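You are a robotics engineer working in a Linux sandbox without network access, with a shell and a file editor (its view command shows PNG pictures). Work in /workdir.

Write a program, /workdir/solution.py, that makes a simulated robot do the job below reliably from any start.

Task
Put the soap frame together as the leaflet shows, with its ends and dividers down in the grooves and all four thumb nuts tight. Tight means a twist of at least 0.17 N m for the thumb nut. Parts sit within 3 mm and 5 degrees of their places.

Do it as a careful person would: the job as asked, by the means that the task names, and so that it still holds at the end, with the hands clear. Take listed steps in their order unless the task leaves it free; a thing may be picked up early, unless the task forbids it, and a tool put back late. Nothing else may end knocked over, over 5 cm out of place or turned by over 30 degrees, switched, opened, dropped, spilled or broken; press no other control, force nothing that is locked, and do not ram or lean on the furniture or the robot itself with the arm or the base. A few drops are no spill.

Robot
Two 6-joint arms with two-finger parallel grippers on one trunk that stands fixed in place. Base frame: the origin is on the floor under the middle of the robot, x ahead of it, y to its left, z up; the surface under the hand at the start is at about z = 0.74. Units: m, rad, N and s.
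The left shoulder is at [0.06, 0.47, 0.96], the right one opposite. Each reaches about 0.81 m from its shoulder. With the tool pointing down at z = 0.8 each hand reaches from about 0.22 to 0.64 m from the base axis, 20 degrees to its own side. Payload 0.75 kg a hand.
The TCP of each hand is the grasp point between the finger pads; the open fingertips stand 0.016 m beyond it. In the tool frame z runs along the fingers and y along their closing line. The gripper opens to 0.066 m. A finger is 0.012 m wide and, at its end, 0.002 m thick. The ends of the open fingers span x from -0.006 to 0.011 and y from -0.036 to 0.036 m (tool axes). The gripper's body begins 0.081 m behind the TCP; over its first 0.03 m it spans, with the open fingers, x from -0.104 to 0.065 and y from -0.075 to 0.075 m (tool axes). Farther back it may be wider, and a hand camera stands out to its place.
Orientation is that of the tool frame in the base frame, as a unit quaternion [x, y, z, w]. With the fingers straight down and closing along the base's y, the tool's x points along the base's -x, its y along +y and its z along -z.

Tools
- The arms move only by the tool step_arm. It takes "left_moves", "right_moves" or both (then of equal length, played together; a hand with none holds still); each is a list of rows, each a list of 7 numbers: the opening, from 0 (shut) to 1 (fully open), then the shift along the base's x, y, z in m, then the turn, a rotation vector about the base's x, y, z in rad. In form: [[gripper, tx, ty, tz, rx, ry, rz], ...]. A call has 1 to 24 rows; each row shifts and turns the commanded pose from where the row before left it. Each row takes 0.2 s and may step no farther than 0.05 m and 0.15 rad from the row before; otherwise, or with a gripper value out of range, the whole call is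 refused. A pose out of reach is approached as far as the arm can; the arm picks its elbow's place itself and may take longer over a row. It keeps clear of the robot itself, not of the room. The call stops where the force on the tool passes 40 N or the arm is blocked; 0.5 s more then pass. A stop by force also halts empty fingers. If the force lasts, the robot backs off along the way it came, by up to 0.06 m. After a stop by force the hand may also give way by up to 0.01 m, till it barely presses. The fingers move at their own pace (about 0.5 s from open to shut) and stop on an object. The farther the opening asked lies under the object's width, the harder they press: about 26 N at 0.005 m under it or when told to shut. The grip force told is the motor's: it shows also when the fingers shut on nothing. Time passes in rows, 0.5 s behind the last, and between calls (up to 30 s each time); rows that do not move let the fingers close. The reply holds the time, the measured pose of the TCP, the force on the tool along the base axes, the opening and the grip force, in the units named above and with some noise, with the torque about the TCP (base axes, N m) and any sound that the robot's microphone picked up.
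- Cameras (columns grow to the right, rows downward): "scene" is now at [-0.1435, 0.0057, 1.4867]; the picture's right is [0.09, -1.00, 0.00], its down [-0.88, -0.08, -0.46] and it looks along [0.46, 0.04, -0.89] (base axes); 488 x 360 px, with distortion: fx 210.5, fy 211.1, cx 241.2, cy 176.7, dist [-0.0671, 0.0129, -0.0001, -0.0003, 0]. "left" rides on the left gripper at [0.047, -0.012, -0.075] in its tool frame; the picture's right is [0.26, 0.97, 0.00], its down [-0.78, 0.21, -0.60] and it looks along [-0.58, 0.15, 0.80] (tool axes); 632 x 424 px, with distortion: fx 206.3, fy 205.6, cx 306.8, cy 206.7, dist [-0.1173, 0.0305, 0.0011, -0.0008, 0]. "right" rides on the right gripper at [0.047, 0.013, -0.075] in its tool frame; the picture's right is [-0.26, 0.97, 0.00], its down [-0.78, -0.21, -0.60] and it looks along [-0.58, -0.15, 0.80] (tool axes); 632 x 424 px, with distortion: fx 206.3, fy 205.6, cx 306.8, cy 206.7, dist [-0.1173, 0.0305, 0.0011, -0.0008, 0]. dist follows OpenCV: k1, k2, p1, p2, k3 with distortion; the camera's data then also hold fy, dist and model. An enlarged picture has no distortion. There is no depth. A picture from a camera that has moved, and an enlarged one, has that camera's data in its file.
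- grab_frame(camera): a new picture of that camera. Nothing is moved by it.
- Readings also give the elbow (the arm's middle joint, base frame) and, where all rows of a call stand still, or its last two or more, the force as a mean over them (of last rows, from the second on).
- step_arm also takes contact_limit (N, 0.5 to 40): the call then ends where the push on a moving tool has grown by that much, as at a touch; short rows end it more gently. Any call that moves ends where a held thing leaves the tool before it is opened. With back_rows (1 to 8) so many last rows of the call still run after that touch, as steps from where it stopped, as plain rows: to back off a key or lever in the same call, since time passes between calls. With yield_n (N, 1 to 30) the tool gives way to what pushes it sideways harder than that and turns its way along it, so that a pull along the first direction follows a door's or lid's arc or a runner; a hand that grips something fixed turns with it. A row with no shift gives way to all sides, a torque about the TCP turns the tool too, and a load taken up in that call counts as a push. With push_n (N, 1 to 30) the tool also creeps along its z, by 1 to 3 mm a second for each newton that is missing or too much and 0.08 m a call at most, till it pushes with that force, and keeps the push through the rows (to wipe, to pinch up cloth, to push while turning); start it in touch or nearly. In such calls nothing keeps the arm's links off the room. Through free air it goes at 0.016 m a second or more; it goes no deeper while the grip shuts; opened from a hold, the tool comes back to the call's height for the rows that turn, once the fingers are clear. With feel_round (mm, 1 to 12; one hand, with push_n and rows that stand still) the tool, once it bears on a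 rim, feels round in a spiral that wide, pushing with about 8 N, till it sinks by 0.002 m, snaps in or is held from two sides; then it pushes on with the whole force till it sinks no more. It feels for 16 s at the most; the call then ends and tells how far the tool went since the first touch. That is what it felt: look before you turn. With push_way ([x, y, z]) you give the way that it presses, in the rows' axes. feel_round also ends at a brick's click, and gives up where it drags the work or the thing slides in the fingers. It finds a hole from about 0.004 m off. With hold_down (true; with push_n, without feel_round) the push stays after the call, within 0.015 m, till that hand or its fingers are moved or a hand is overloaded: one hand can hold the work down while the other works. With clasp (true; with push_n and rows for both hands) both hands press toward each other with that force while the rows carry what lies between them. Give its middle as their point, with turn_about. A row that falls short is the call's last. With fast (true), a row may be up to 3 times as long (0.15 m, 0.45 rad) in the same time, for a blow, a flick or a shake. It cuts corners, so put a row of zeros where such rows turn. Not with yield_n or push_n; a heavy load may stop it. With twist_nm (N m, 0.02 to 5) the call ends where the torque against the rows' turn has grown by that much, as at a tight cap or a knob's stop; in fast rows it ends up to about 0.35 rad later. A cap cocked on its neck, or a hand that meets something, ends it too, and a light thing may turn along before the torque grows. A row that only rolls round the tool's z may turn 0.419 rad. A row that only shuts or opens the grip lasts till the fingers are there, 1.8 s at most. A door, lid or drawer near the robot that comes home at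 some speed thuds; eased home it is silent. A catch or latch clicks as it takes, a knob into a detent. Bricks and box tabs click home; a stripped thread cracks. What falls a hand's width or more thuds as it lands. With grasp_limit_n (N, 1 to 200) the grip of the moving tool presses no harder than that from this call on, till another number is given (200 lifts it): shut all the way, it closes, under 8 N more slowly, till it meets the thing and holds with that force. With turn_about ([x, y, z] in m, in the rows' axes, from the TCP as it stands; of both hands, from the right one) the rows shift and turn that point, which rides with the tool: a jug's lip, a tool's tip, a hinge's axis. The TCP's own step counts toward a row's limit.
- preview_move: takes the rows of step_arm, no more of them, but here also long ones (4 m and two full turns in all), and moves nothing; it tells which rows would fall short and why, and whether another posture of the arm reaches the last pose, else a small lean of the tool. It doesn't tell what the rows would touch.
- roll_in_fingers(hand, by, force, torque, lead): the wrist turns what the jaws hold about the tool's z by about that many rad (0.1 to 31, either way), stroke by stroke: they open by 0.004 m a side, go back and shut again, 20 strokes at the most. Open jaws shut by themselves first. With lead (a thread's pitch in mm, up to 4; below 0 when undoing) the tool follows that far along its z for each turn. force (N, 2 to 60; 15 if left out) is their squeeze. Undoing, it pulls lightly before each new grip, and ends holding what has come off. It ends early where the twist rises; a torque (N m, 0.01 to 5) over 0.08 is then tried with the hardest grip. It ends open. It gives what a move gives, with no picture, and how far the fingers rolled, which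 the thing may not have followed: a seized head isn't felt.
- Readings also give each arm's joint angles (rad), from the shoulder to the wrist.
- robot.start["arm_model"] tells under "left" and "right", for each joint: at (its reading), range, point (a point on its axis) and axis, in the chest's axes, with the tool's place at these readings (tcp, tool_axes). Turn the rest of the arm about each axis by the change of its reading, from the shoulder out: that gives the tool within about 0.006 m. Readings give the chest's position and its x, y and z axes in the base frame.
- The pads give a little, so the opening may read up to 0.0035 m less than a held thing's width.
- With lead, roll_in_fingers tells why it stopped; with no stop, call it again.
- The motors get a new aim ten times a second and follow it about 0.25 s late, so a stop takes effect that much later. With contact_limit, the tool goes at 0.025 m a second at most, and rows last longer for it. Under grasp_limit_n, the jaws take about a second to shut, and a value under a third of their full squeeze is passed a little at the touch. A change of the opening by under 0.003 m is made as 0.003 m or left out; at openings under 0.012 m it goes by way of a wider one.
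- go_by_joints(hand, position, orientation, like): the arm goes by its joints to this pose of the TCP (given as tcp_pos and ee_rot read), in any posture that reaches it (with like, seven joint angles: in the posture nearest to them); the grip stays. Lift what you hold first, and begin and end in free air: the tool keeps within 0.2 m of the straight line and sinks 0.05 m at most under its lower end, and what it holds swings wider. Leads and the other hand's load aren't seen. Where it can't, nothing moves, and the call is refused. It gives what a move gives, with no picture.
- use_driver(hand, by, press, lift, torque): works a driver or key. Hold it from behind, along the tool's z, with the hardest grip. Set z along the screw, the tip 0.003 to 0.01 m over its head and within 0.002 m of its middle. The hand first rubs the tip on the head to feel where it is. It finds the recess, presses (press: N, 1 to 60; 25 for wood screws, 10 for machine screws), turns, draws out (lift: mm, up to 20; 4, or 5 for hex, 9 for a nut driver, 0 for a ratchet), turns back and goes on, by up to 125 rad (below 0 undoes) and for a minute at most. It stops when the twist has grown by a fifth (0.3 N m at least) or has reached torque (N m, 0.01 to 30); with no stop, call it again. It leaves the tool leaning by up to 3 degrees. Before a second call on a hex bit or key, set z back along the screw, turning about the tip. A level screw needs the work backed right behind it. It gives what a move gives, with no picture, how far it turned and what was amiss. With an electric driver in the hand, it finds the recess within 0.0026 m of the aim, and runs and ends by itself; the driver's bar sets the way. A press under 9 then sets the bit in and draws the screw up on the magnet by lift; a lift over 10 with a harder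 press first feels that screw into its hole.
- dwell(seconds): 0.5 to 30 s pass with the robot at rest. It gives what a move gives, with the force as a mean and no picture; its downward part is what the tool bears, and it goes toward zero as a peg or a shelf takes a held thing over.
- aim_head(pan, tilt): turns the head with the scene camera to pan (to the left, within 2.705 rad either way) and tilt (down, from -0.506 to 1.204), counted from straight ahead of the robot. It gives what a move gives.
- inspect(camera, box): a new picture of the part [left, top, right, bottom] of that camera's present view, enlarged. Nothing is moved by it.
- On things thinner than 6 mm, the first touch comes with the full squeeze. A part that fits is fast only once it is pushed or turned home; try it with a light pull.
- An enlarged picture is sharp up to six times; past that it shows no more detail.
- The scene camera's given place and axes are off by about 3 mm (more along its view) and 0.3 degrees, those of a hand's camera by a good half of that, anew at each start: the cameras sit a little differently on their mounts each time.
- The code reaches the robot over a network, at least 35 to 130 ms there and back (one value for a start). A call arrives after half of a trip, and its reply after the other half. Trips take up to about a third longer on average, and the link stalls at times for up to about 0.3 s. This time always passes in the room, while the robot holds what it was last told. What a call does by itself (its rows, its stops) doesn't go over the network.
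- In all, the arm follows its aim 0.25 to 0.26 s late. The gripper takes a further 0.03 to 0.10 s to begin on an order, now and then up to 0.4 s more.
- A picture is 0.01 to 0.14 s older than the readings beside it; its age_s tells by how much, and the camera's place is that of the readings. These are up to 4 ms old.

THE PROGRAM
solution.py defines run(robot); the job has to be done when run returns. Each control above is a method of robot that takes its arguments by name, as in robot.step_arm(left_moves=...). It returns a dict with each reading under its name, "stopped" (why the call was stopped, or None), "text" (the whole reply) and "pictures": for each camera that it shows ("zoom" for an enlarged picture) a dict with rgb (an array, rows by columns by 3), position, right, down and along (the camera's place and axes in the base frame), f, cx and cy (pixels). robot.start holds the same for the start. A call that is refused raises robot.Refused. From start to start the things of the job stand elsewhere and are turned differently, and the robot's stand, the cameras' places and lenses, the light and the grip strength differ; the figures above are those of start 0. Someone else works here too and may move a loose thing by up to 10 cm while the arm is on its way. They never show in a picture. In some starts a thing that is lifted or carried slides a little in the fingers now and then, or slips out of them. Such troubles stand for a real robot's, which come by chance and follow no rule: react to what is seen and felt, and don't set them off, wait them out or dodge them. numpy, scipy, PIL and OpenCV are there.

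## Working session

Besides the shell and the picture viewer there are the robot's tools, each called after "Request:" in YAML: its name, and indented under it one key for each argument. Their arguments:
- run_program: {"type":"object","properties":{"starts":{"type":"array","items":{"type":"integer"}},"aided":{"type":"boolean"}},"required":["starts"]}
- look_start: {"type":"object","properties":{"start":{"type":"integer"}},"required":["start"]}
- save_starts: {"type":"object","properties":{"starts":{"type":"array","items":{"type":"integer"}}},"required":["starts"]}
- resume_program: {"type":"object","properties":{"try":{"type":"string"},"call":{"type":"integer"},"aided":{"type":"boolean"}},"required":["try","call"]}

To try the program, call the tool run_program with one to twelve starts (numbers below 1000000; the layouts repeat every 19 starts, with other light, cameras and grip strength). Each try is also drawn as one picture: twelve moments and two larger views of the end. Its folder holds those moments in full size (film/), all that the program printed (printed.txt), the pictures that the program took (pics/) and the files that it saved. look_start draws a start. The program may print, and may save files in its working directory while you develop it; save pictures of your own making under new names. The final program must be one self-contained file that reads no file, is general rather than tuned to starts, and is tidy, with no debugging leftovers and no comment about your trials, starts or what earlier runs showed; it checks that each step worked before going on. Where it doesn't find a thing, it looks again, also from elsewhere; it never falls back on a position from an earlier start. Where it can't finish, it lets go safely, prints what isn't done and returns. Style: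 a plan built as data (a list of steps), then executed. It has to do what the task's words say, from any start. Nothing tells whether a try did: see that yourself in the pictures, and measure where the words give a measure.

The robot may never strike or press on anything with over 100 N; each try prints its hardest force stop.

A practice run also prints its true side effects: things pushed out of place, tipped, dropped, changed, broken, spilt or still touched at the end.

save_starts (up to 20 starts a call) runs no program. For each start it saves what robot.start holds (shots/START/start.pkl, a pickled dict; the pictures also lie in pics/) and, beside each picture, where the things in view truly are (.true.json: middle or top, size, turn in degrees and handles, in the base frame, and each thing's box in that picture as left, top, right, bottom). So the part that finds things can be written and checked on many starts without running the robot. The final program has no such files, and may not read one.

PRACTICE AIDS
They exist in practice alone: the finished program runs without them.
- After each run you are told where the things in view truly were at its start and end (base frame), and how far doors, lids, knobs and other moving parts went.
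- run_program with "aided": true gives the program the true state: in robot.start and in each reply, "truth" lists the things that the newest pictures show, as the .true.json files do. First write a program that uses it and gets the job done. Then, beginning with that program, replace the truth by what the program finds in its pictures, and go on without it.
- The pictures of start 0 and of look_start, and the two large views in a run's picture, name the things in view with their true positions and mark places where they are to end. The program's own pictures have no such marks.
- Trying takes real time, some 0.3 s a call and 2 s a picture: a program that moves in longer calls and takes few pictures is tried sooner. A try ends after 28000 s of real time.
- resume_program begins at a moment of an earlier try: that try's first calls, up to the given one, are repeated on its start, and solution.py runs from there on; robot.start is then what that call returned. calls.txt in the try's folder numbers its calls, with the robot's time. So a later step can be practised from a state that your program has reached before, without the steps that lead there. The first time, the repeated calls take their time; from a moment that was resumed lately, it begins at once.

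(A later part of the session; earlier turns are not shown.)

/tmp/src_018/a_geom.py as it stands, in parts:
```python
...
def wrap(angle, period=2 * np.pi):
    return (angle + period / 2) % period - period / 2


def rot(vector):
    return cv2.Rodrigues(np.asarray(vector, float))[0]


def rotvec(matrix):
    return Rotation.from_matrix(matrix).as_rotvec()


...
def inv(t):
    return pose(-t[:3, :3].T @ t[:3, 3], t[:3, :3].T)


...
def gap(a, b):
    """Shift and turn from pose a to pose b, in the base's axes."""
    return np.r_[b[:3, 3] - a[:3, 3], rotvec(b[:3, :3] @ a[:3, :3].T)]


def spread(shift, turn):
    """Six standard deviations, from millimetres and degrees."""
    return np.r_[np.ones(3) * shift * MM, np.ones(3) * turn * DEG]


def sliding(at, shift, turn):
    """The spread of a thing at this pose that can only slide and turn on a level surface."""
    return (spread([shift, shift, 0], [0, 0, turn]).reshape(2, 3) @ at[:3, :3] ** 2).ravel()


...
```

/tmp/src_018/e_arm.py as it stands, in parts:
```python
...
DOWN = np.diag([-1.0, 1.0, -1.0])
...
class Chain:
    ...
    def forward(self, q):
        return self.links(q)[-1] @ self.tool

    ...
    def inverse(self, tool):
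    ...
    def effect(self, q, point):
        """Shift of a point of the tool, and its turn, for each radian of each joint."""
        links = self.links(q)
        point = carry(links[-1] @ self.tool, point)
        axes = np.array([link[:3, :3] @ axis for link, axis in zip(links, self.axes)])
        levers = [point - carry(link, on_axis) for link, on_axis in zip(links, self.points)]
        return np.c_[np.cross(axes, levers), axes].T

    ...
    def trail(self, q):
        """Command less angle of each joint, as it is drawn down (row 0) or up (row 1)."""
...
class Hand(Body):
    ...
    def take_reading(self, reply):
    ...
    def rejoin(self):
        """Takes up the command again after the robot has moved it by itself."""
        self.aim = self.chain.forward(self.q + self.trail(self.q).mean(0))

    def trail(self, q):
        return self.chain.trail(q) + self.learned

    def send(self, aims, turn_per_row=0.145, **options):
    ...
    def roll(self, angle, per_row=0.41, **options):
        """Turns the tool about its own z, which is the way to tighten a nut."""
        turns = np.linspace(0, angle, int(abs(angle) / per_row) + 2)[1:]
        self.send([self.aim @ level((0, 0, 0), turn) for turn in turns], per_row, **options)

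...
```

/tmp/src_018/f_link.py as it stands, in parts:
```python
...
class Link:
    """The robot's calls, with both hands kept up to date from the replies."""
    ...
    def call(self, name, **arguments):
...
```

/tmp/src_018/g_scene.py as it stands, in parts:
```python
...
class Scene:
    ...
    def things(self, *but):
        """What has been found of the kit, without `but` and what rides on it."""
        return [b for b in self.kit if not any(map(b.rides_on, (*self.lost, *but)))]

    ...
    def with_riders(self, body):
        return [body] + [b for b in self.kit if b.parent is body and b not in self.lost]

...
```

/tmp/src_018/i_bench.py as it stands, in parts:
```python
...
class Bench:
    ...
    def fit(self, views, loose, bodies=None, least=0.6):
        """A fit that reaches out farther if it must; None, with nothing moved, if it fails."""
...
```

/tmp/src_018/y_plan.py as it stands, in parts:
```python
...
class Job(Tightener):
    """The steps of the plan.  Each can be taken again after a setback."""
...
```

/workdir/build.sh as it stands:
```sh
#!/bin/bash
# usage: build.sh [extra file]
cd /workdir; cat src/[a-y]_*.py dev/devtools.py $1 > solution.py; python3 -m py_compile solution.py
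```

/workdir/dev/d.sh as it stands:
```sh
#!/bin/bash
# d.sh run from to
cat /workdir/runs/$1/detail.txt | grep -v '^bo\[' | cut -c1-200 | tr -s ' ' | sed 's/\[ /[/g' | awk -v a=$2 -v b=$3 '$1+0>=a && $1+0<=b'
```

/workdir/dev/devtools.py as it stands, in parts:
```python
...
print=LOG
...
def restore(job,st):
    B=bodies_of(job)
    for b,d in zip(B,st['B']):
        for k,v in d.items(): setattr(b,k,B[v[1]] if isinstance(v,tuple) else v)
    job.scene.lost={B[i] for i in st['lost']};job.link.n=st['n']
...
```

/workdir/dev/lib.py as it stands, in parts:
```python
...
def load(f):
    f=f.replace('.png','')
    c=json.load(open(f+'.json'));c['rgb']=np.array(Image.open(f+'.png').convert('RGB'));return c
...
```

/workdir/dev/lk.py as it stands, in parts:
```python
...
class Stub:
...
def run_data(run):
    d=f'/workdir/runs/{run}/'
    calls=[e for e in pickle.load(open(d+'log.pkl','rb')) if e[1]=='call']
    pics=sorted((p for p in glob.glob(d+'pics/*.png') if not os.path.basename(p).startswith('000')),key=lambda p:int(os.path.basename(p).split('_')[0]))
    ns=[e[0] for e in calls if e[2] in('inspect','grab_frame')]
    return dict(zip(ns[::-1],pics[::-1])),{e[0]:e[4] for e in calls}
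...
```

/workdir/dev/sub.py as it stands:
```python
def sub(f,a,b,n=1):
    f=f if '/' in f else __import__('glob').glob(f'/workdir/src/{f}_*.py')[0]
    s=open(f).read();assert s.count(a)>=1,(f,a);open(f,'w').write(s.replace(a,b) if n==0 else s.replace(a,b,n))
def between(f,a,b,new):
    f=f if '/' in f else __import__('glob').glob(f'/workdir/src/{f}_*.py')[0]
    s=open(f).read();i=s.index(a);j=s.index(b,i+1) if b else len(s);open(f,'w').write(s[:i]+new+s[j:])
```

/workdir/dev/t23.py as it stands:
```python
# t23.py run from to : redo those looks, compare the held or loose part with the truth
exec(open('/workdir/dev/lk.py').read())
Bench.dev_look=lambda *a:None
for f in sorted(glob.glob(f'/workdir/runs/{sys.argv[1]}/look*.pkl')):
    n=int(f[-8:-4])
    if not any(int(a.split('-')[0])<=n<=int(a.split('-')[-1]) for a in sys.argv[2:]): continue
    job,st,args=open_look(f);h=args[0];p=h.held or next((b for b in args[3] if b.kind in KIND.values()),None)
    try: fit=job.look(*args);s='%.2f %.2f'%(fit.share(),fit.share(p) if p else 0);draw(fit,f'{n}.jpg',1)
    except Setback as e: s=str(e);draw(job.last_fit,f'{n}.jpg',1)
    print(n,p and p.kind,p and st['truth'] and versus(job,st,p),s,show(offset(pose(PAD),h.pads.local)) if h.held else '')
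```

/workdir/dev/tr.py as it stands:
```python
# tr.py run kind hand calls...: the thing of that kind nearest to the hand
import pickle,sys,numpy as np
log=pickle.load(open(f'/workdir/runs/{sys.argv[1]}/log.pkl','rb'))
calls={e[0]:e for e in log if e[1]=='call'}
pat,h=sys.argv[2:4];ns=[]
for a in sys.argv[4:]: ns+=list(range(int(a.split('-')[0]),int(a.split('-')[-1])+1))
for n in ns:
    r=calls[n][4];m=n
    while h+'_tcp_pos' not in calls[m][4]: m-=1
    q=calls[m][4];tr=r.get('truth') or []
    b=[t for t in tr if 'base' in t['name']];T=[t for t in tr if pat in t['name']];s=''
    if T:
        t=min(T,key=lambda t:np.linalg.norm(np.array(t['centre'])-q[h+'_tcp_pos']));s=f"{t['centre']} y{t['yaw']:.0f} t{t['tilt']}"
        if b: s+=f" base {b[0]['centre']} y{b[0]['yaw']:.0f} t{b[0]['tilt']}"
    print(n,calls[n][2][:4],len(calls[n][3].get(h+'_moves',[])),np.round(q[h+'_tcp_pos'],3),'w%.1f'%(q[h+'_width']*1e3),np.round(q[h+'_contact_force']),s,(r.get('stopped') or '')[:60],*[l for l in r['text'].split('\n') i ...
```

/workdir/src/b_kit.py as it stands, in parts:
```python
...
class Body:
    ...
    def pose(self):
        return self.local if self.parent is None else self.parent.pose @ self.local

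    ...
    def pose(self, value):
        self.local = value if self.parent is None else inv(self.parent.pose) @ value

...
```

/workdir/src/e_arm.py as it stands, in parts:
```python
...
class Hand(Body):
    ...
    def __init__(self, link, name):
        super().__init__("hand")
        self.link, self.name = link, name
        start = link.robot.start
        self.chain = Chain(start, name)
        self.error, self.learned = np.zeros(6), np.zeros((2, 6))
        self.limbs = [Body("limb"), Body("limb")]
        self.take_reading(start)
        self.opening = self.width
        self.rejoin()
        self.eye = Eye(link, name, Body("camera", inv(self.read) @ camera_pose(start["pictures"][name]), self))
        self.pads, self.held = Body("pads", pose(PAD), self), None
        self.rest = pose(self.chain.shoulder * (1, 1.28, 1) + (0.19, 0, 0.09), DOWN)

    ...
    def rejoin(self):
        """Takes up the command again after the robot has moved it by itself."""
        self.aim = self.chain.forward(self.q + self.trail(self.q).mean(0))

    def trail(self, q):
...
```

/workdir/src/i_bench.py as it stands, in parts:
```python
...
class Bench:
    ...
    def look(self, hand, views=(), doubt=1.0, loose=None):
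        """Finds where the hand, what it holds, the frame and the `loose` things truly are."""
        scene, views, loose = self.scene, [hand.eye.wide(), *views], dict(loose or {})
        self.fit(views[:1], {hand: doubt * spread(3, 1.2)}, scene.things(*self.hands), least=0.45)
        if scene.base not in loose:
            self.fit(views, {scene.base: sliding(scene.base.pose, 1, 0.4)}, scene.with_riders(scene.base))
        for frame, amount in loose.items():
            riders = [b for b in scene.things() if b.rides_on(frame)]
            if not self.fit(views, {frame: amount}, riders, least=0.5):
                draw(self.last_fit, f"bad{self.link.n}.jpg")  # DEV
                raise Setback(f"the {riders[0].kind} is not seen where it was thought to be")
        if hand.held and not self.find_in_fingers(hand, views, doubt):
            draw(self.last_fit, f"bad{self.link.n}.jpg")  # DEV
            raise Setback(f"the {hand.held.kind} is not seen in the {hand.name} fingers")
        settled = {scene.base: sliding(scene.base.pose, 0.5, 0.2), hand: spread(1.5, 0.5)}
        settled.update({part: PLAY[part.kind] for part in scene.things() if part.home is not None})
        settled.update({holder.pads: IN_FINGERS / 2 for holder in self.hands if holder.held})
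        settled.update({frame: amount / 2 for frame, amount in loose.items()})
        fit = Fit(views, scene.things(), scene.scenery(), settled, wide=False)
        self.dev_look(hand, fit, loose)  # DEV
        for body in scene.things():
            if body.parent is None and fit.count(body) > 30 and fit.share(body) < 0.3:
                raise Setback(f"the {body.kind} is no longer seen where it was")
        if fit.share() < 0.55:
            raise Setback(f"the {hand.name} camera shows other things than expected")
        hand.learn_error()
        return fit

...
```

View /tmp/a.jpg

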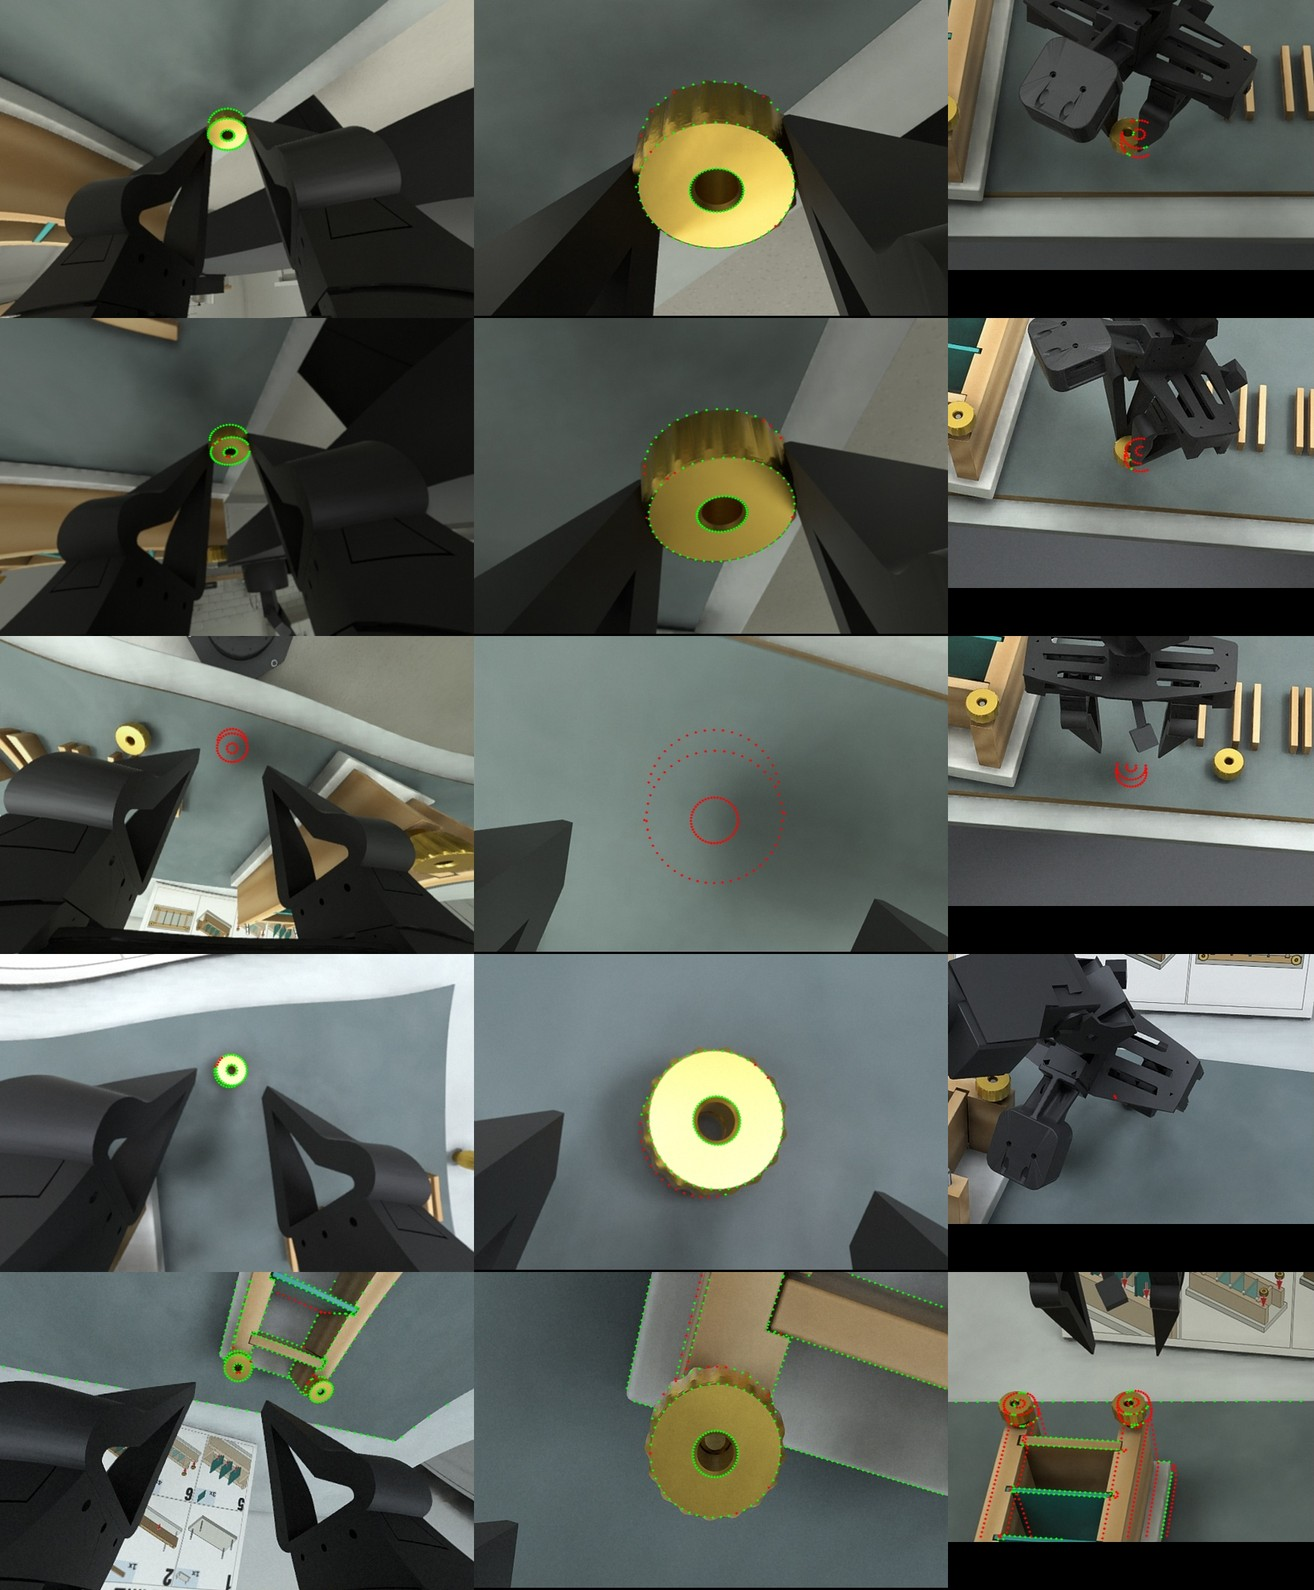

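```bash
cd /workdir && export OMP_NUM_THREADS=1; cat > dev/t27.py <<'E'
exec(open('/workdir/dev/lk.py').read())
np.set_printoptions(precision=0)
def series(run):
    # command of each hand after each call, rebuilt from the saved states
    log=pickle.load(open(f'/workdir/runs/{run}/log.pkl','rb'));job=Job(Stub(pickle.load(open(f"/workdir/runs/{run}/start.pkl",'rb'))))
    out={};L={}
    for e in log:
        if e[1]=='follow': L[e[2]]=e[6];continue
        n,_,name,a,r=e
        f=f'/workdir/runs/{run}/state{n-1:04d}.pkl';g=f'/workdir/runs/{run}/look{n:04d}.pkl'
        for p in (f,g):
            if os.path.exists(p): restore(job,pickle.load(open(p,'rb')))
        if 'left_tcp_pos' not in r: continue
        for h in job.hands:
            q0=h.q;p0=h.read;h.take_reading(r);rows=a.get(h.name+'_moves')
            if rows:
                for row in rows: h.aim=pose(h.aim[:3,3]+row[1:4],rot(row[4:])@h.aim[:3,:3])
                out[n]=dict(h=h.name,q0=q0,q=h.q,cmd=h.chain.inverse(h.aim),tr=h.chain.trail(h.q),w=h.width,dp=gap(p0,h.read),L=L.get(h.name),rows=len(rows),f=r[h.name+'_contact_force'])
    return out
if __name__=='__main__':
    S={r:series('018_start'+r) for r in ('9','0','4','6','12','17')};pickle.dump(S,open('/tmp/series.pkl','wb'))
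    for n,d in S['9'].items():
        if 1425<n<1452: print(n,d['rows'],'dq',(d['q']-d['q0'])[:5]*1e3,'cmd-q-mid',(d['cmd']-d['q']-d['tr'].mean(0))[:5]*1e3,'fr',np.ptp(d['tr'],axis=0)[1:3]*500,'L',d['L'][:,:5].ravel()*1e3,'dp',d['dp'][:3]*1e3)
E
python3 dev/t27.py | tr -s ' '
```

```text
1429 1 dq [-0. -1. -2. -0. 3.] cmd-q-mid [ 2. -12. 21. 1. -25.] fr [16. 6.] L [ 1. -12. 23. 1. -23. 3. -15. 16. -0. -21.] dp [0. 0. 1.]
1430 1 dq [ 1. -1. -2. -1. 1.] cmd-q-mid [ 1. -11. 23. 2. -26.] fr [16. 6.] L [ 1. -12. 23. 1. -23. 3. -15. 16. -0. -21.] dp [ 0. -0. 1.]
1431 4 dq [ -1. -19. -55. -4. 74.] cmd-q-mid [ 3. -29. 15. 1. -15.] fr [16. 7.] L [ 1. -12. 23. 1. -23. 3. -15. 16. -0. -21.] dp [ 1. 1. 27.]
1432 2 dq [ -1. -6. -61. 2. 67.] cmd-q-mid [ 3. -31. 20. -2. -18.] fr [16. 7.] L [ 1. -12. 23. 1. -23. 3. -15. 16. -0. -21.] dp [ 0. -0. 21.]
1436 17 dq [ 14. -89. 225. -24. -207.] cmd-q-mid [ 7. -15. 7. -10. 1.] fr [16. 7.] L [ 1. -12. 23. 1. -23. 3. -15. 16. -0. -21.] dp [ -6. 1. -18.]
1440 5 dq [ 1. 38. 51. -2. -79.] cmd-q-mid [ 9. 15. 7. -10. 1.] fr [16. 6.] L [ 2. -14. 23. 0. -23. 2. -15. 19. 0. -22.] dp [ -1. 1. -35.]
1443 1 dq [ 4. 8. -2. -3. 6.] cmd-q-mid [ 9. 12. -4. -11. 4.] fr [16. 6.] L [ 3. -1. 10. -6. 0. 4. -4. 2. -5. -3.] dp [-2. -0. -4.]
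1444 1 dq [-0. 1. -9. 4. 5.] cmd-q-mid [ 5. -3. -3. -5. 3.] fr [16. 6.] L [ 3. -0. 9. -7. 2. 5. -2. 1. -5. -3.] dp [ 1. -1. 2.]
1445 1 dq [-1. -1. 1. 4. -3.] cmd-q-mid [ 6. -3. -5. -9. 6.] fr [16. 6.] L [ 3. -0. 3. -8. 3. 6. -3. -1. -6. -1.] dp [ 0. -0. 0.]
1446 1 dq [0. 0. 0. 0. 0.] cmd-q-mid [ 6. -3. -5. -9. 6.] fr [16. 6.] L [ 3. -0. 3. -8. 3. 6. -3. -1. -6. -1.] dp [0. 0. 0.]
1447 14 dq [ 9. -10. -5. -10. -3.] cmd-q-mid [-3. 8. 1. 1. 9.] fr [16. 6.] L [ 3. -0. 3. -8. 3. 6. -3. -1. -6. -1.] dp [ 1. -4. 7.]
1448 1 dq [ 0. -1. 1. -1. -6.] cmd-q-mid [ 4. -2. 1. -5. 8.] fr [16. 6.] L [ 3. -0. 3. -8. 3. 6. -3. -1. -6. -1.] dp [ 1. -1. 0.]
1449 1 dq [-0. -0. 2. 0. -2.] cmd-q-mid [ 4. -1. -1. -5. 9.] fr [16. 6.] L [ 3. -0. 2. -8. 3. 6. -3. -1. -7. -1.] dp [-0. 0. -0.]
1450 14 dq [-1. -0. -6. 2. 6.] cmd-q-mid [ 5. -1. 5. -7. 3.] fr [16. 6.] L [ 3. -0. 2. -8. 3. 6. -3. -1. -7. -1.] dp [ 1. -0. 2.]
```

```bash
cd /workdir && dev/d.sh 018_start9 1373 1460; python3 dev/tr.py 018_start9 nut left 1418-1432 1443-1450 | cut -c1-170; ls runs/018_start9/film; tail -5 runs/018_start9/printed.txt
```

```text
1373 place fourth nut: the nut is not seen where it was thought to be
1382 survey lost [] leaflet [755.4 2.2] -97
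1382 t0 pick left 2 (0,0)
1386 look l derr [-1.4 2.9 0.3 0.2 -0.2 0.6] sh 0.90 nut:0.93
1390 look l derr [-0.4 0.4 -0.6 -0.1 -0. -0.5] sh 0.91 nut:0.85
1397 t1445 insert left 1 (1,-0)
1401 look l derr [-0.7 -0.6 -0.1 0. -0.1 0. ] sh 0.90
1405 look l derr [0.5 0.3 0.1 -0.1 0.2 0. ] sh 0.90
1408 settled in 2 [0.5 -0.2 17.1 -0.2 0.2 -0.9] sunk [0.6 0.5 11.9 0.1 0.2 -0.9]
1408 CAUGHT
1413 look l derr [-0.2 -0.1 0.3 0.2 -0. -0.1] sh 0.90
1416 settled in 2 [1. -0.3 17.2 -0.1 -0.8 0.6] sunk [-1. 0. 11.8 0.1 -0.1 0.8]
1416 CAUGHT
1421 look l derr [-0.4 0.1 -0. -0.1 0.1 -0. ] sh 0.90
1425 settled in 3 [0.7 0.1 16. -0.3 -0.2 -0.3] sunk [0.5 0.6 10.4 -0. 0.2 -0.4]
1428 look l derr [0.1 -0.1 -0.1 -0. -0.2 0. ] sh 0.90
1428 seen [0.9 0.2 10.1 -0.1 0.3 -0.4]
1435 look l derr [1.2 -0.1 0.4 0.1 0.1 0.4] sh 0.92 nut:0.90
1435 left at [0.1 -0.1 5.4 -0. 0.1 -0. ]
1439 look l derr [-0.4 0.8 -0.3 0.1 0.4 -0.5] sh 0.91
1442 look l derr [-1.1 0.3 -0.2 -0.2 -0.1 -0.2] sh 0.88
1444 settled in 2 [-0.1 0.5 1. -0.3 0. -0. ] nut z 6.06 T[0.496, 0.138, 0.843]42,0
1452 look l derr [-0.5 0.3 -0.1 -0. 0. 0.2] sh 0.84
1455 settled in 3 [0.5 -0. -0.4 -0.1 0.4 0.3] nut z 0.50 T[0.501, 0.225, 0.837]-89,0
1458 screw_down fourth nut: the left fingers shut to 5.0 mm, which does not fit the nut
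1418 step 1 [0.498 0.135 0.87 ] w22.8 [-18.  12.  -3.] [0.494, 0.138, 0.855] y42 t2 base [0.381, 0.189, 0.795] y177 t0 
1419 insp 0 [0.498 0.135 0.87 ] w22.8 [-18.  12.  -3.] [0.494, 0.138, 0.855] y42 t2 base [0.381, 0.189, 0.795] y177 t0 
1420 insp 0 [0.498 0.135 0.87 ] w22.8 [-18.  12.  -3.] [0.494, 0.138, 0.855] y42 t2 base [0.381, 0.189, 0.795] y177 t0 
1421 grab 0 [0.498 0.135 0.87 ] w22.8 [-18.  12.  -3.] [0.494, 0.138, 0.855] y42 t2 base [0.381, 0.189, 0.795] y177 t0 
1422 step 1 [0.5   0.135 0.869] w22.8 [ 22. -15.  -2.] [0.497, 0.138, 0.853] y42 t1 base [0.381, 0.189, 0.795] y177 t0 
1423 step 1 [0.498 0.137 0.869] w22.8 [ 19. -13.  -3.] [0.495, 0.139, 0.853] y41 t2 base [0.381, 0.189, 0.795] y177 t0 
1424 step 1 [0.5   0.135 0.869] w22.8 [-0. -0. -6.] [0.496, 0.138, 0.853] y42 t1 base [0.381, 0.189, 0.795] y177 t0 
1425 step 2 [0.5   0.136 0.863] w22.8 [-2.  2.  4.] [0.496, 0.139, 0.848] y42 t2 base [0.381, 0.189, 0.795] y177 t0 
1426 insp 0 [0.5   0.136 0.863] w22.8 [-2.  2.  4.] [0.496, 0.139, 0.848] y42 t2 base [0.381, 0.189, 0.795] y177 t0 
1427 insp 0 [0.5   0.136 0.863] w22.8 [-2.  2.  4.] [0.496, 0.139, 0.848] y42 t2 base [0.381, 0.189, 0.795] y177 t0 
1428 grab 0 [0.5   0.136 0.863] w22.8 [-2.  2.  4.] [0.496, 0.139, 0.848] y42 t2 base [0.381, 0.189, 0.795] y177 t0 
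1429 step 1 [0.5   0.136 0.864] w22.8 [-11.   8.  -4.] [0.496, 0.139, 0.849] y42 t2 base [0.381, 0.189, 0.795] y177 t0 
1430 step 1 [0.5   0.136 0.865] w45.8 [-12.   7.  -3.] [0.496, 0.138, 0.843] y42 t0 base [0.381, 0.189, 0.795] y177 t0 
1431 step 4 [0.501 0.136 0.892] w45.8 [ 1.  1. -6.] [0.496, 0.138, 0.843] y42 t0 base [0.381, 0.189, 0.795] y177 t0 
1432 step 2 [0.501 0.136 0.914] w45.8 [ 2. -0. -6.] [0.496, 0.138, 0.843] y42 t0 base [0.381, 0.189, 0.795] y177 t0 
1443 step 1 [0.492 0.138 0.856] w45.8 [-15.  11.  -0.] [0.496, 0.138, 0.843] y42 t0 base [0.381, 0.189, 0.795] y177 t0 
1444 step 1 [0.493 0.136 0.858] w45.8 [-8.  4. -4.] [0.496, 0.138, 0.843] y42 t0 base [0.381, 0.189, 0.795] y177 t0 
1445 step 1 [0.493 0.136 0.858] w22.8 [-3.  2. -1.] [0.495, 0.137, 0.843] y42 t0 base [0.381, 0.189, 0.795] y176 t0 
1446 step 1 [0.493 0.136 0.858] w22.8 [-4.  3.  0.] [0.495, 0.137, 0.843] y42 t0 base [0.381, 0.189, 0.795] y176 t0 
1447 step 14 [0.494 0.132 0.865] w22.8 [ 9. -7.  4.] [0.496, 0.134, 0.85] y93 t0 base [0.381, 0.189, 0.795] y176 t0 
1448 step 1 [0.494 0.131 0.865] w22.8 [ 14. -11.   3.] [0.497, 0.133, 0.85] y93 t1 base [0.381, 0.189, 0.795] y176 t0 
1449 step 1 [0.494 0.131 0.865] w45.8 [14. -8.  0.] [0.501, 0.225, 0.837] y-89 t0 base [0.381, 0.189, 0.795] y176 t0 
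1450 step 14 [0.495 0.131 0.867] w45.8 [12. -9.  1.] [0.501, 0.225, 0.837] y-89 t0 base [0.381, 0.189, 0.795] y176 t0 
00_0s.png
01_54s.png
02_97s.png
03_167s.png
04_259s.png
05_406s.png
06_559s.png
07_730s.png
08_900s.png
09_1107s.png
10_1365s.png
11_1610s.png
GAVE UP at 15 ('fourth nut',)
real 2219 cpu 187
```

```bash
cd /workdir && export OMP_NUM_THREADS=1; cat > dev/t28.py <<'E'
exec(open('/workdir/dev/lk.py').read())
np.set_printoptions(precision=1)
S=pickle.load(open('/tmp/series.pkl','rb'))
for r in ('0','6','12','9'):
    run='018_start'+r;P,R=run_data(run);job=Job(Stub(pickle.load(open(f"/workdir/runs/{run}/start.pkl",'rb'))))
    h=job.hands[0];A=[];T=[];N=[]
    for n,d in S[r].items():
        if d['h']!='left': continue
        J=h.chain.effect(d['q'],(0,0,0));T.append(J.T@np.r_[R[n]['left_contact_force'],R[n]['left_wrist_torque']]);A.append((d['cmd']-d['q']-d['tr'].mean(0))*1e3);N.append(n)
    A,T,N=map(np.array,(A,T,N));ok=(abs(A).max(1)<60)&(N>140)
    print(r,end=' ');C=[]
    for j in range(6):
        c=np.polyfit(A[ok,j],T[ok,j],1);C.append(c);print('| K %.1f off %.1f sd %.1f'%(c[0]*1e3,-c[1]/c[0],np.std(T[ok,j]-np.polyval(c,A[ok,j]))/abs(c[0])),end=' ')
    print()
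C=np.array(C);np.set_printoptions(precision=0)
for n,a,t in zip(N,A,T):
    d=S['9'][n]
    if 1401<n<1450: print(n,d['rows'],'dq',(d['q']-d['q0'])[:5]*1e3,'cmd',a[:5],'felt',(t/C[:,0])[:5],'L',d['L'][:,:5].mean(0)*1e3)
print(R[126]['stopped'])
E
python3 dev/t28.py | tr -s ' '
```

```text
0 | K -21.1 off -3.8 sd 16.3 | K -64.6 off -4.7 sd 22.0 | K -62.7 off -12.1 sd 33.6 | K -5.9 off -1.7 sd 28.0 | K -16.0 off -18.7 sd 88.9 | K -2.7 off 6.7 sd 21.2 
6 | K -31.2 off -1.3 sd 10.6 | K -48.5 off -11.4 sd 28.7 | K -82.3 off -3.1 sd 27.0 | K -2.3 off 2.7 sd 73.8 | K -14.2 off -32.3 sd 109.1 | K -3.5 off -3.9 sd 13.9 
12 | K -30.7 off 2.2 sd 11.0 | K -58.0 off -9.8 sd 22.2 | K -114.6 off -0.4 sd 18.2 | K -2.2 off 6.9 sd 70.3 | K -63.4 off -5.6 sd 20.9 | K -3.2 off -0.7 sd 15.8 
9 | K -13.9 off 1.9 sd 26.9 | K -79.8 off -0.3 sd 18.6 | K -93.4 off -3.5 sd 24.7 | K -0.9 off 21.4 sd 197.1 | K -8.8 off -36.0 sd 173.9 | K -1.4 off 3.5 sd 41.7 
1402 3 dq [ -12. 94. -100. 32. 79.] cmd [ -2. -1. 22. 6. -23.] felt [ -51. -16. -38. 12. -332.] L [ 1. -8. 17. 1. -21.]
1406 1 dq [ -1. -14. 34. 5. -34.] cmd [ 2. -32. 32. 1. -25.] felt [ 21. 8. 59. -147. 577.] L [ 1. -8. 17. -0. -19.]
1407 1 dq [-0. -7. 5. -2. -1.] cmd [ 1. -29. 27. -2. -23.] felt [ 37. 18. 63. -191. 560.] L [ 1. -13. 24. 1. -23.]
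1408 2 dq [ 1. 7. 5. -5. -8.] cmd [ 0. 9. 19. 5. -15.] felt [ -4. 28. 16. -235. 12.] L [ 1. -16. 25. -0. -23.]
1409 2 dq [ -1. -12. 3. 2. -6.] cmd [ 2. -27. 21. -2. -17.] felt [ 17. 2. 47. -224. 469.] L [ 1. -16. 24. -0. -23.]
1410 1 dq [ 0. 0. 0. -2. 3.] cmd [ 5. 1. 19. -1. -15.] felt [ 51. 18. 12. 141. 34.] L [ 1. -16. 24. -0. -23.]
1414 1 dq [ 1. 2. -4. -1. 4.] cmd [ 0. -17. 34. 9. -23.] felt [ 31. 8. 25. 245. 234.] L [ 1. -16. 24. -0. -23.]
1415 1 dq [ 0. -1. 2. 0. -2.] cmd [ 1. -14. 30. 10. -18.] felt [ 50. 18. 38. 247. 314.] L [ 2. -15. 24. 0. -19.]
1416 2 dq [-0. 9. 3. 4. 1.] cmd [ 2. 8. 23. 1. -20.] felt [ -32. 17. -7. -251. -176.] L [ 2. -15. 26. 4. -19.]
1417 2 dq [ -0. -13. 4. -1. -3.] cmd [ 2. -27. 21. 5. -17.] felt [ 40. -1. 41. 206. 427.] L [ 2. -15. 26. 4. -19.]
1418 1 dq [ -2. 13. -22. 11. 24.] cmd [ -0. 2. 17. -0. -16.] felt [ -37. -42. -64. 134. -448.] L [ 2. -15. 26. 4. -19.]
1422 1 dq [ -1. -2. 7. -6. -18.] cmd [ 2. -36. 38. -3. -29.] felt [ 33. 13. 61. -223. 565.] L [ 2. -15. 26. 4. -19.]
1423 1 dq [ 0. -10. 19. -1. -6.] cmd [ 2. -25. 20. 2. -16.] felt [ 43. 3. 49. 95. 489.] L [ 2. -15. 25. -1. -19.]
1424 1 dq [ 0. 1. -1. -1. -9.] cmd [ 1. -29. 21. 4. -28.] felt [-20. -43. -20. 185. -10.] L [ 2. -16. 29. -1. -21.]
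1425 2 dq [ 0. 12. -4. -2. 0.] cmd [ 2. 4. 23. 2. -22.] felt [ 17. 21. 2. -57. -99.] L [ 2. -12. 20. -1. -21.]
1429 1 dq [-0. -1. -2. -0. 3.] cmd [ 2. -12. 21. 1. -25.] felt [ -15. -40. -46. 73. -264.] L [ 2. -13. 20. 0. -22.]
1430 1 dq [ 1. -1. -2. -1. 1.] cmd [ 1. -11. 23. 2. -26.] felt [ -45. -36. -44. -93. -272.] L [ 2. -13. 20. 0. -22.]
1431 4 dq [ -1. -19. -55. -4. 74.] cmd [ 3. -29. 15. 1. -15.] felt [ 53. -40. -16. 295. 49.] L [ 2. -13. 20. 0. -22.]
1432 2 dq [ -1. -6. -61. 2. 67.] cmd [ 3. -31. 20. -2. -18.] felt [ 44. -35. -12. 231. 70.] L [ 2. -13. 20. 0. -22.]
1436 17 dq [ 14. -89. 225. -24. -207.] cmd [ 7. -15. 7. -10. 1.] felt [ 24. -8. 29. -91. 338.] L [ 2. -13. 20. 0. -22.]
1440 5 dq [ 1. 38. 51. -2. -79.] cmd [ 9. 15. 7. -10. 1.] felt [ -1. 25. 19. -36. 51.] L [ 2. -14. 21. 0. -22.]
1443 1 dq [ 4. 8. -2. -3. 6.] cmd [ 9. 12. -4. -11. 4.] felt [ -11. -22. -52. -11. -377.] L [ 3. -3. 6. -6. -2.]
1444 1 dq [-0. 1. -9. 4. 5.] cmd [ 5. -3. -3. -5. 3.] felt [ -56. -36. -37. -20. -176.] L [ 4. -1. 5. -6. -0.]
1445 1 dq [-1. -1. 1. 4. -3.] cmd [ 6. -3. -5. -9. 6.] felt [ -4. -11. -15. 212. -89.] L [ 5. -2. 1. -7. 1.]
1446 1 dq [0. 0. 0. 0. 0.] cmd [ 6. -3. -5. -9. 6.] felt [ 6. -2. -11. 227. -97.] L [ 5. -2. 1. -7. 1.]
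1447 14 dq [ 9. -10. -5. -10. -3.] cmd [-3. 8. 1. 1. 9.] felt [-13. 37. 43. -51. 235.] L [ 5. -2. 1. -7. 1.]
1448 1 dq [ 0. -1. 1. -1. -6.] cmd [ 4. -2. 1. -5. 8.] felt [ -8. 40. 59. -329. 361.] L [ 5. -2. 1. -7. 1.]
1449 1 dq [-0. -0. 2. 0. -2.] cmd [ 4. -1. -1. -5. 9.] felt [ 80. 17. 45. 136. 330.] L [ 5. -2. 1. -8. 1.]
stopped in row 4 (left hand): the held thing left the tool; the commanded pose is now the measured one
```

```bash
cd /workdir && export OMP_NUM_THREADS=1; cat > dev/t29.py <<'E'
exec(open('/workdir/dev/lk.py').read())
np.set_printoptions(precision=1)
P,R=run_data('018_start9');print(R[126]['text'][:900])
for s in range(0,19,3):
    st=pickle.load(open(f'/workdir/shots/{s}/start.pkl','rb'));L=Link(Stub(st))
    print(s,*[(rotvec(h.aim[:3,:3]@DOWN.T)*1e3,rotvec(h.read[:3,:3]@DOWN.T)*1e3) for h in L.hands])
S=pickle.load(open('/tmp/series.pkl','rb'))
for r in S:
    for w in (0.03,0):
        D=np.array([d['dp']*1e3 for d in S[r].values() if abs(d['q'][5]-d['q0'][5])>5 and (d['w']>0.03)==(w>0)])
        print(r,'open' if w else 'shut',len(D),D.mean(0),D.std(0))
E
python3 dev/t29.py | sed 's/array//g' | tr -s ' '; grep -l go_by_joints dev/*.py
```

```text
time_s: 111.4
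left_tcp_pos: [0.3881, 0.3467, 0.8997]
left_ee_rot: [0.089, 0.996, -0.027, -0.003]
left_contact_force: [2.6, -1.2, 0.5]
left_wrist_torque: [0.24, 0.26, -0.05]
left_width: 0.0
left_finger_force: 26.3
left_joint angles: [0.328, 0.106, 0.0, 2.0, 0.063, 1.031, 0.117]
left_elbow: [0.1461, 0.441, 1.252]
right_tcp_pos: [0.2492, -0.6012, 1.0474]
right_ee_rot: [0.001, 1.0, -0.003, 0.002]
right_contact_force: [3.5, -2.9, 4.3]
right_wrist_torque: [0.11, 0.32, -0.03]
right_width: 0.066
right_finger_force: 0.2
right_joint angles: [-0.604, -0.429, 0.0, 2.033, -0.003, 1.532, -0.604]
right_elbow: [0.0021, -0.4301, 1.2579]
left joints allow a turn about the tool's z of: [3.142, -2.793]
chest position: [-0.0001, -0.0002, 0.9599]
chest axes: [[1.0, 0.0, 0.0], [0.0, 1.0, 0.0], [0.0, 0.0, 1.0]]
head pan, tilt: [0.0, 1.049]
stopped in row 4 (left hand): the held thing left the tool; the commande
0 (([-6.6, -5.2, -4. ]), ([12., 10., -4.])) (([ 6.3, -5.7, 4. ]), ([-14., 10., 4.]))
3 (([-6.3, -5.3, -2. ]), ([ 8., 12., -2.])) (([ 8.5, -6.5, 6. ]), ([-14., 6., 6.]))
6 (([-6. , -5.2, -2. ]), ([ 8., 12., -2.])) (([ 6.3, -4.5, 6. ]), ([-16., 8., 6.]))
9 (([-7. , -4.2, -4. ]), ([14., 8., -4.])) (([ 8.5, -5.2, 4. ]), ([-10., 10., 4.]))
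12 (([-5.1, -2.6, -2. ]), ([12., 12., -2.])) (([ 8.3, -3.8, 6. ]), ([-12., 12., 6.]))
15 (([-8.1, -5.7, -2. ]), ([12., 10., -2.])) (([ 4.6, -5.5, 2. ]), ([-10., 12., 2.]))
18 (([-9. , -4.7, -6. ]), ([16., 8., -6.])) (([ 3.6, -7.8, 2. ]), ([-8., 12., 2.]))
9 open 22 [ -0.4 -0.8 1.1 -12.7 -54.2 -909.4] [ 0.6 0.6 0.7 12.7 10.9 10.7]
9 shut 19 [ -1. 1.3 -0.5 22.8 55.1 890.7] [ 0.7 1.7 1.8 11.2 8.7 10.6]
0 open 28 [ 0.3 -0.8 0.5 -17. -25.6 -899.7] [1. 0.9 1. 6.3 7.6 8.8]
0 shut 23 [ -1. 0.6 -0.7 19.7 30.6 892.9] [0.7 1.5 0.4 6.8 6.7 6.4]
4 open 28 [ 0.5 -1.3 1.3 -16.8 -29.9 -903.8] [ 1.2 0.7 0.8 11.7 8.5 9. ]
4 shut 23 [ -1.6 -0.2 -0.8 19.8 34.9 897.5] [ 1.3 0.6 0.4 11.3 9.7 28.9]
6 open 29 [ 0.2 -0.9 1.2 -6.1 53.9 -899.6] [ 1. 0.5 1.1 15. 8. 8.2]
6 shut 23 [ -1. -0.5 -0.5 10.1 -51.5 893.3] [ 1.4 0.7 0.4 14.7 6.6 7.5]
12 open 28 [ -1. -0.7 0.5 7.6 35.6 -900.4] [ 0.9 0.6 0.8 10.2 5.8 8.1]
12 shut 22 [ -1.9 -0.5 -0.8 -4.2 -31.4 898.4] [ 1.1 0.8 0.3 10.5 5.4 40.1]
17 open 14 [ -0.3 -0.2 0.1 51.2 11.4 -883.5] [ 1.3 0.9 2.1 6.6 20.6 12.4]
17 shut 12 [ -0.7 0.6 -0.6 -56.4 -11.2 893.1] [ 0.3 1.4 0.5 6.4 15.1 17.4]
```

```bash
cd /workdir && export OMP_NUM_THREADS=1; cat > dev/t29.py <<'E'
exec(open('/workdir/dev/lk.py').read())
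from scipy.optimize import least_squares
np.set_printoptions(precision=1)
S=pickle.load(open('/tmp/series.pkl','rb'))
for r in ('0','4','6','12','9'):
    run='018_start'+r;P,R=run_data(run);L=Link(Stub(pickle.load(open(f"/workdir/runs/{run}/start.pkl",'rb'))));h=L.hands[0]
    if r=='9': h.take_reading(R[126]);h.rejoin()
    print(r,'if DOWN',rotvec(h.aim[:3,:3].T@DOWN)*1e3,'if read',(h.read[:3,3]-h.aim[:3,3])*1e3,rotvec(h.aim[:3,:3].T@h.read[:3,:3])*1e3)
    D=[d for n,d in S[r].items() if d['h']=='left' and 130<n<1380 and abs(d['q']-d['q0'])[:5].max()>0.03]
    A=[];y=[]
    for d in D:
        T=h.chain.forward(d['q']);Ji=np.linalg.inv(h.chain.effect(d['q'],(0,0,0)));M=np.c_[Ji[:,:3],Ji[:,3:]@T[:3,:3]];dq=d['q']-d['q0']
        res=wrap(d['cmd']-d['q'])-np.where(dq>0,d['tr'][1],d['tr'][0])
        for j in range(6):
            if abs(dq[j])>0.015: A.append(M[j]);y.append(-res[j]*1e3)
    A,y=np.array(A),np.array(y);x=least_squares(lambda x:A@x-y,np.zeros(6),loss='soft_l1',f_scale=2).x
    print('   fitted offset',x,np.median(abs(y)),np.median(abs(A@x-y)))
E
python3 dev/t29.py | sed 's/array//g' | tr -s ' '
```

```text
0 if DOWN [-6.6 5.2 -4. ] if read [ -0. 0.1 -10.3] [-18.5 15.3 -0. ]
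 fitted offset [-0.5 -1.1 -2.2 -1.8 4.6 1.3] 4.6396023655627125 3.1435274728400078
4 if DOWN [-5.6 7.8 0. ] if read [ -0.9 0.8 -10. ] [-15.6 17.8 0. ]
 fitted offset [ 1.9 -1.5 -1.1 -6. 5.1 0.1] 8.921862746642802 2.8090355931545776
6 if DOWN [-6. 5.2 -2. ] if read [ 0.1 -0.1 -8.9] [-14. 17.2 -0. ]
 fitted offset [-0.1 -2.3 -2.6 -1.8 3.8 -0.8] 5.984689070349626 3.261142110588021
12 if DOWN [-5.1 2.6 -2. ] if read [ 0.6 -0.7 -9.1] [-17.1 14.6 -0. ]
 fitted offset [ 1.4 -0.4 -2.4 -5.1 2.8 -2. ] 6.050524208677162 2.5620912730356973
9 if DOWN [ -59.6 13.8 -178.9] if read [-3.1 1.3 -7.7] [-3.7 20.1 -1.3]
 fitted offset [ 0.5 0.4 -0.7 -7.5 6.8 -2. ] 5.2784882252916425 2.710891582026159
```

```bash
cd /workdir && export OMP_NUM_THREADS=1; python3 - <<'E'
exec(open('/workdir/dev/sub.py').read())
sub('e','''        """Takes up the command again after the robot has moved it by itself."""
        self.aim = self.chain.forward(self.q + self.trail(self.q).mean(0))
''','''        """Takes up a command that the robot has set by itself, and from which the arm has sagged."""
        self.learned = np.zeros((2, 6))
        self.aim = self.chain.forward(self.q + 0.68 * self.trail(self.q).mean(0))
''')
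sub('e','''        self.error, self.learned = np.zeros(6), np.zeros((2, 6))
''','''        self.error = np.zeros(6)
''')
sub('i','''        self.fit(views[:1], {hand: doubt * spread(3, 1.2)}, scene.things(*self.hands), least=0.45)
        if scene.base not in loose:
''','''        from_head = [view for view in views if view.camera is self.head.camera]
        self.fit(from_head, {scene.base: loose.get(scene.base, sliding(scene.base.pose, 1.5, 0.4))}, scene.with_riders(scene.base))
        self.fit(views[:1], {hand: doubt * spread(3, 1.2)}, scene.things(*self.hands), least=0.45)
        if scene.base not in loose:
''')
E
python3 dev/t23.py 018_start9 947 1341 1373;  python3 dev/t23.py 018_start0 1002; python3 dev/t23.py 018_start17 575 582; cat dev/t18.py; cat > dev/x9.py <<'E'
def EXP(job):
    h=job.hands[0];P=builtins.print
    for d in ((0,0.05,0.02),(0.1,0.1,-0.08),(0.1,0.1,-0.075)):
        goal=pose(np.array(job.link.robot.start['left_tcp_pos'])+d,DOWN)
        r=job.link.call('go_by_joints',hand='left',position=goal[:3,3].tolist(),orientation=Rotation.from_matrix(DOWN).as_quat().tolist(),like=job.link.last['left_joint angles'])
        P(r['time_s'],'read-goal',gap(goal,h.read)*1e3,'cmd-q',(h.chain.inverse(goal)-h.q)*1e3,r['text'].split('\n')[-1][:150]);h.aim=goal
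        h.send([h.aim]);P('  still',gap(goal,h.read)*1e3)
        for a in (2.0,-3.14,1.14): h.roll(a);P('  roll',gap(h.aim,h.read)*1e3)
E
./build.sh dev/x9.py
```

```text
947 nut [ 0.8 -0.4  0.4  3.   3. ] 0.88 0.95 [-1.8 -0.2  1.7 -0.4 -2.4  0.1]
1341 nut [-0.2 -1.2 -0.2  1.3  3. ] 0.93 0.90 [ 0.2  0.1 -2.8 -0.9 -0.1  0.4]
1373 nut [-0.1 -1.2 -0.2  0.9  0. ] 0.92 0.87 
1002 nut [ 0.  -0.3  0.2  1.9  2. ] 0.87 0.95 [-1.6  0.1  2.8  0.8 -1.9 -0.3]
575 nut [-0.5  0.  -0.2  0.7  1. ] 0.93 0.91 [-1.4 -0.1 -0.2  0.2  0.5 -0.2]
582 nut [-0.2 -0.5  0.3  1.   2. ] 0.94 0.89 [-1.3 -0.1 -0.4  0.3  0.6 -0.1]
__name__='x';exec(open('/workdir/dev/t14.py').read())
class FR:
    def __init__(s,k): s.start=pickle.load(open(f'/workdir/shots/{k}/start.pkl','rb'))
def world(s):
    import os
    fn=f'/tmp/w{s}.pkl'
    link=Link(FR(s))
    if os.path.exists(fn):
        sc=Scene([])
        for b,p in zip((sc.leaflet,*sc.kit),pickle.load(open(fn,'rb'))): b.local=p
        sc.lost=set();return link,sc
    w,V=survey(s);sc=Scene([]);sc.find_furniture(V);print('board',round(sc.dev.share,2),end=' ');sc.find_leaflet(V[3:]);sc.update(V)
    print('lost',[b.kind for b in sc.lost])
    pickle.dump([b.local for b in (sc.leaflet,*sc.kit)],open(fn,'wb'))
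    return link,sc
def gs(g): return f"({carry(g,PAD)[0]/MM:.0f},{np.arctan2(g[2,0],-g[2,2])/DEG:.0f})"
if len(sys.argv)>1:
  for s in map(int,sys.argv[1:]):
    link,sc=world(s);H=link.hands
    seats=[Seat('side',0,-STUD_Y,0,sc.base),Seat('side',0,STUD_Y,180,sc.base)]+[Seat(k,x,0,90,sc.base) for k in GROOVES for x in GROOVES[k]]+[Seat('nut',x,y,0,sc.base) for x in(-STUD_X,STUD_X) for y in(-STUD_Y,STUD_Y)]
    out=[];t0=time.time()
    for seat in seats:
        o=seat.kind[0]+':'
        if seat is seats[2]:
            t1=time.time();c=better_place(H,sc,seats[-4:])
            if c.action: out.append(f"DRAG{show(gap(sc.base.pose,c.arguments[3]))[[0,1,5]].round()}{time.time()-t1:.0f}s");sc.base.pose=c.arguments[3]
            elif c.cost: out.append('NODRAG')
        for i in range(8):
            c=Router(H,sc,seat).next_action()
            if c.cost==np.inf:
                o+='NOWAY'
                for h in H:
                    if h.held: h.drop()
                break
            a=c.arguments;h=a[0]
            if c.action=='pick':
                a[1].pose=a[1].pose@a[2];h.pose=a[1].pose@a[3];h.take(a[1]);o+=f"{c.cost:.0f}{h.name[0].upper()}{gs(a[3])}"
            if c.action=='hand_over':
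                p=h.held;h.drop();a[1].pose=p.pose@a[2];a[1].take(p);o+='>'+gs(a[2])
            if c.action=='set_down':
                p=h.held;h.drop();p.pose=pose(a[1][:3,3]);o+='_'
            if c.action=='insert':
                p=h.held;h.drop(sc.base);p.pose=seat.pose;break
        out.append(o)
    print(s,' '.join(out),'%.0fs'%(time.time()-t0),flush=True)
```

Request:
run_program:
  starts: [0]
  aided: true

```text
start 0: the program ran to its end; ended at 20 s after 15 calls; force stops 0; side effects: none; picture: runs/019_start0/film.png
truly, at the start (base frame, m): studded frame base middle [0.429, 0.133, 0.795], turned 165.0 degrees; grooved side middle [0.367, 0.494, 0.779], turned 115.0 degrees; grooved side middle [0.512, 0.455, 0.779], turned -90.0 degrees; end board middle [0.343, -0.011, 0.779], turned -90.0 degrees; end board middle [0.343, -0.057, 0.779], turned -90.0 degrees; divider middle [0.343, -0.103, 0.779], turned -90.0 degrees; divider middle [0.343, -0.149, 0.779], turned -90.0 degrees; divider middle [0.343, -0.195, 0.779], turned -90.0 degrees; thumb nut middle [0.532, -0.2, 0.757], turned -163.0 degrees; thumb nut middle [0.57, -0.094, 0.757], turned 151.0 degrees; thumb nut middle [0.419, -0.24, 0.757], turned -116.0 degrees; thumb nut middle [0.268, -0.073, 0.757], turned -89.0 degrees; soap frame work board middle [0.422, 0.174, 0.751], turned -90.0 degrees
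truly, at the end (base frame, m): studded frame base middle [0.429, 0.133, 0.795], turned 165.0 degrees; grooved side middle [0.367, 0.494, 0.779], turned 115.0 degrees; grooved side middle [0.512, 0.455, 0.779], turned -90.0 degrees; end board middle [0.343, -0.011, 0.779], turned -90.0 degrees; end board middle [0.343, -0.057, 0.779], turned -90.0 degrees; divider middle [0.343, -0.103, 0.779], turned -90.0 degrees; divider middle [0.343, -0.149, 0.779], turned -90.0 degrees; divider middle [0.343, -0.195, 0.779], turned -90.0 degrees; thumb nut middle [0.532, -0.2, 0.757], turned -163.0 degrees; thumb nut middle [0.57, -0.094, 0.757], turned 151.0 degrees; thumb nut middle [0.419, -0.24, 0.757], turned -116.0 degrees; thumb nut middle [0.268, -0.073, 0.757], turned -89.0 degrees; soap frame work board middle [0.422, 0.174, 0.751], turned -90.0 degrees; soap frame leaflet middle [0.758, 0.142, 0.873], turned -100.0 degrees
0.9 read-goal [ 1.1 -2.5 -9.5 16.  16.   0. ] cmd-q [ -2.4 -24.8  -1.   -0.4   3.2  -2.3] head pan, tilt: [0.091, 1.091]
  still [  1.1  -2.1 -10.2  18.   18.    0. ]
  roll [  1.4  -0.9 -10.2  21.4  18.5   6.1]
  roll [  0.   -0.5 -10.3  20.9  22.9  -5.6]
  roll [  0.5  -0.3 -10.3  20.   20.    4. ]
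7.8 read-goal [-1.4  1.2 -1.8  4.   6.   4. ] cmd-q [ 0.6 -0.5 -5.5  0.3 -1.2 -3.5] head pan, tilt: [0.091, 1.091]
  still [-1.2  1.  -2.2  4.   6.   2. ]
  roll [-2.   1.6 -5.2  7.5 14.3  4.4]
  roll [-1.5  1.3 -5.6  6.9 11.5 -6.7]
  roll [-1.8  1.4 -5.6  6.  12.   8. ]
14.4 read-goal [-2.5  1.9 -8.5 10.  20.   4. ] cmd-q [  1.7 -12.3 -11.9  -1.8   1.9  -1.8] head pan, tilt: [0.091, 1.091]
  still [-2.4  1.8 -8.4 10.  20.   4. ]
  roll [-2.5  1.9 -8.3 10.3 20.9  6.1]
  roll [-2.6  1.2 -8.2  7.  18.7 -5.6]
  roll [-2.2  2.  -7.9 10.  18.  10. ]
real 10 cpu 1
```

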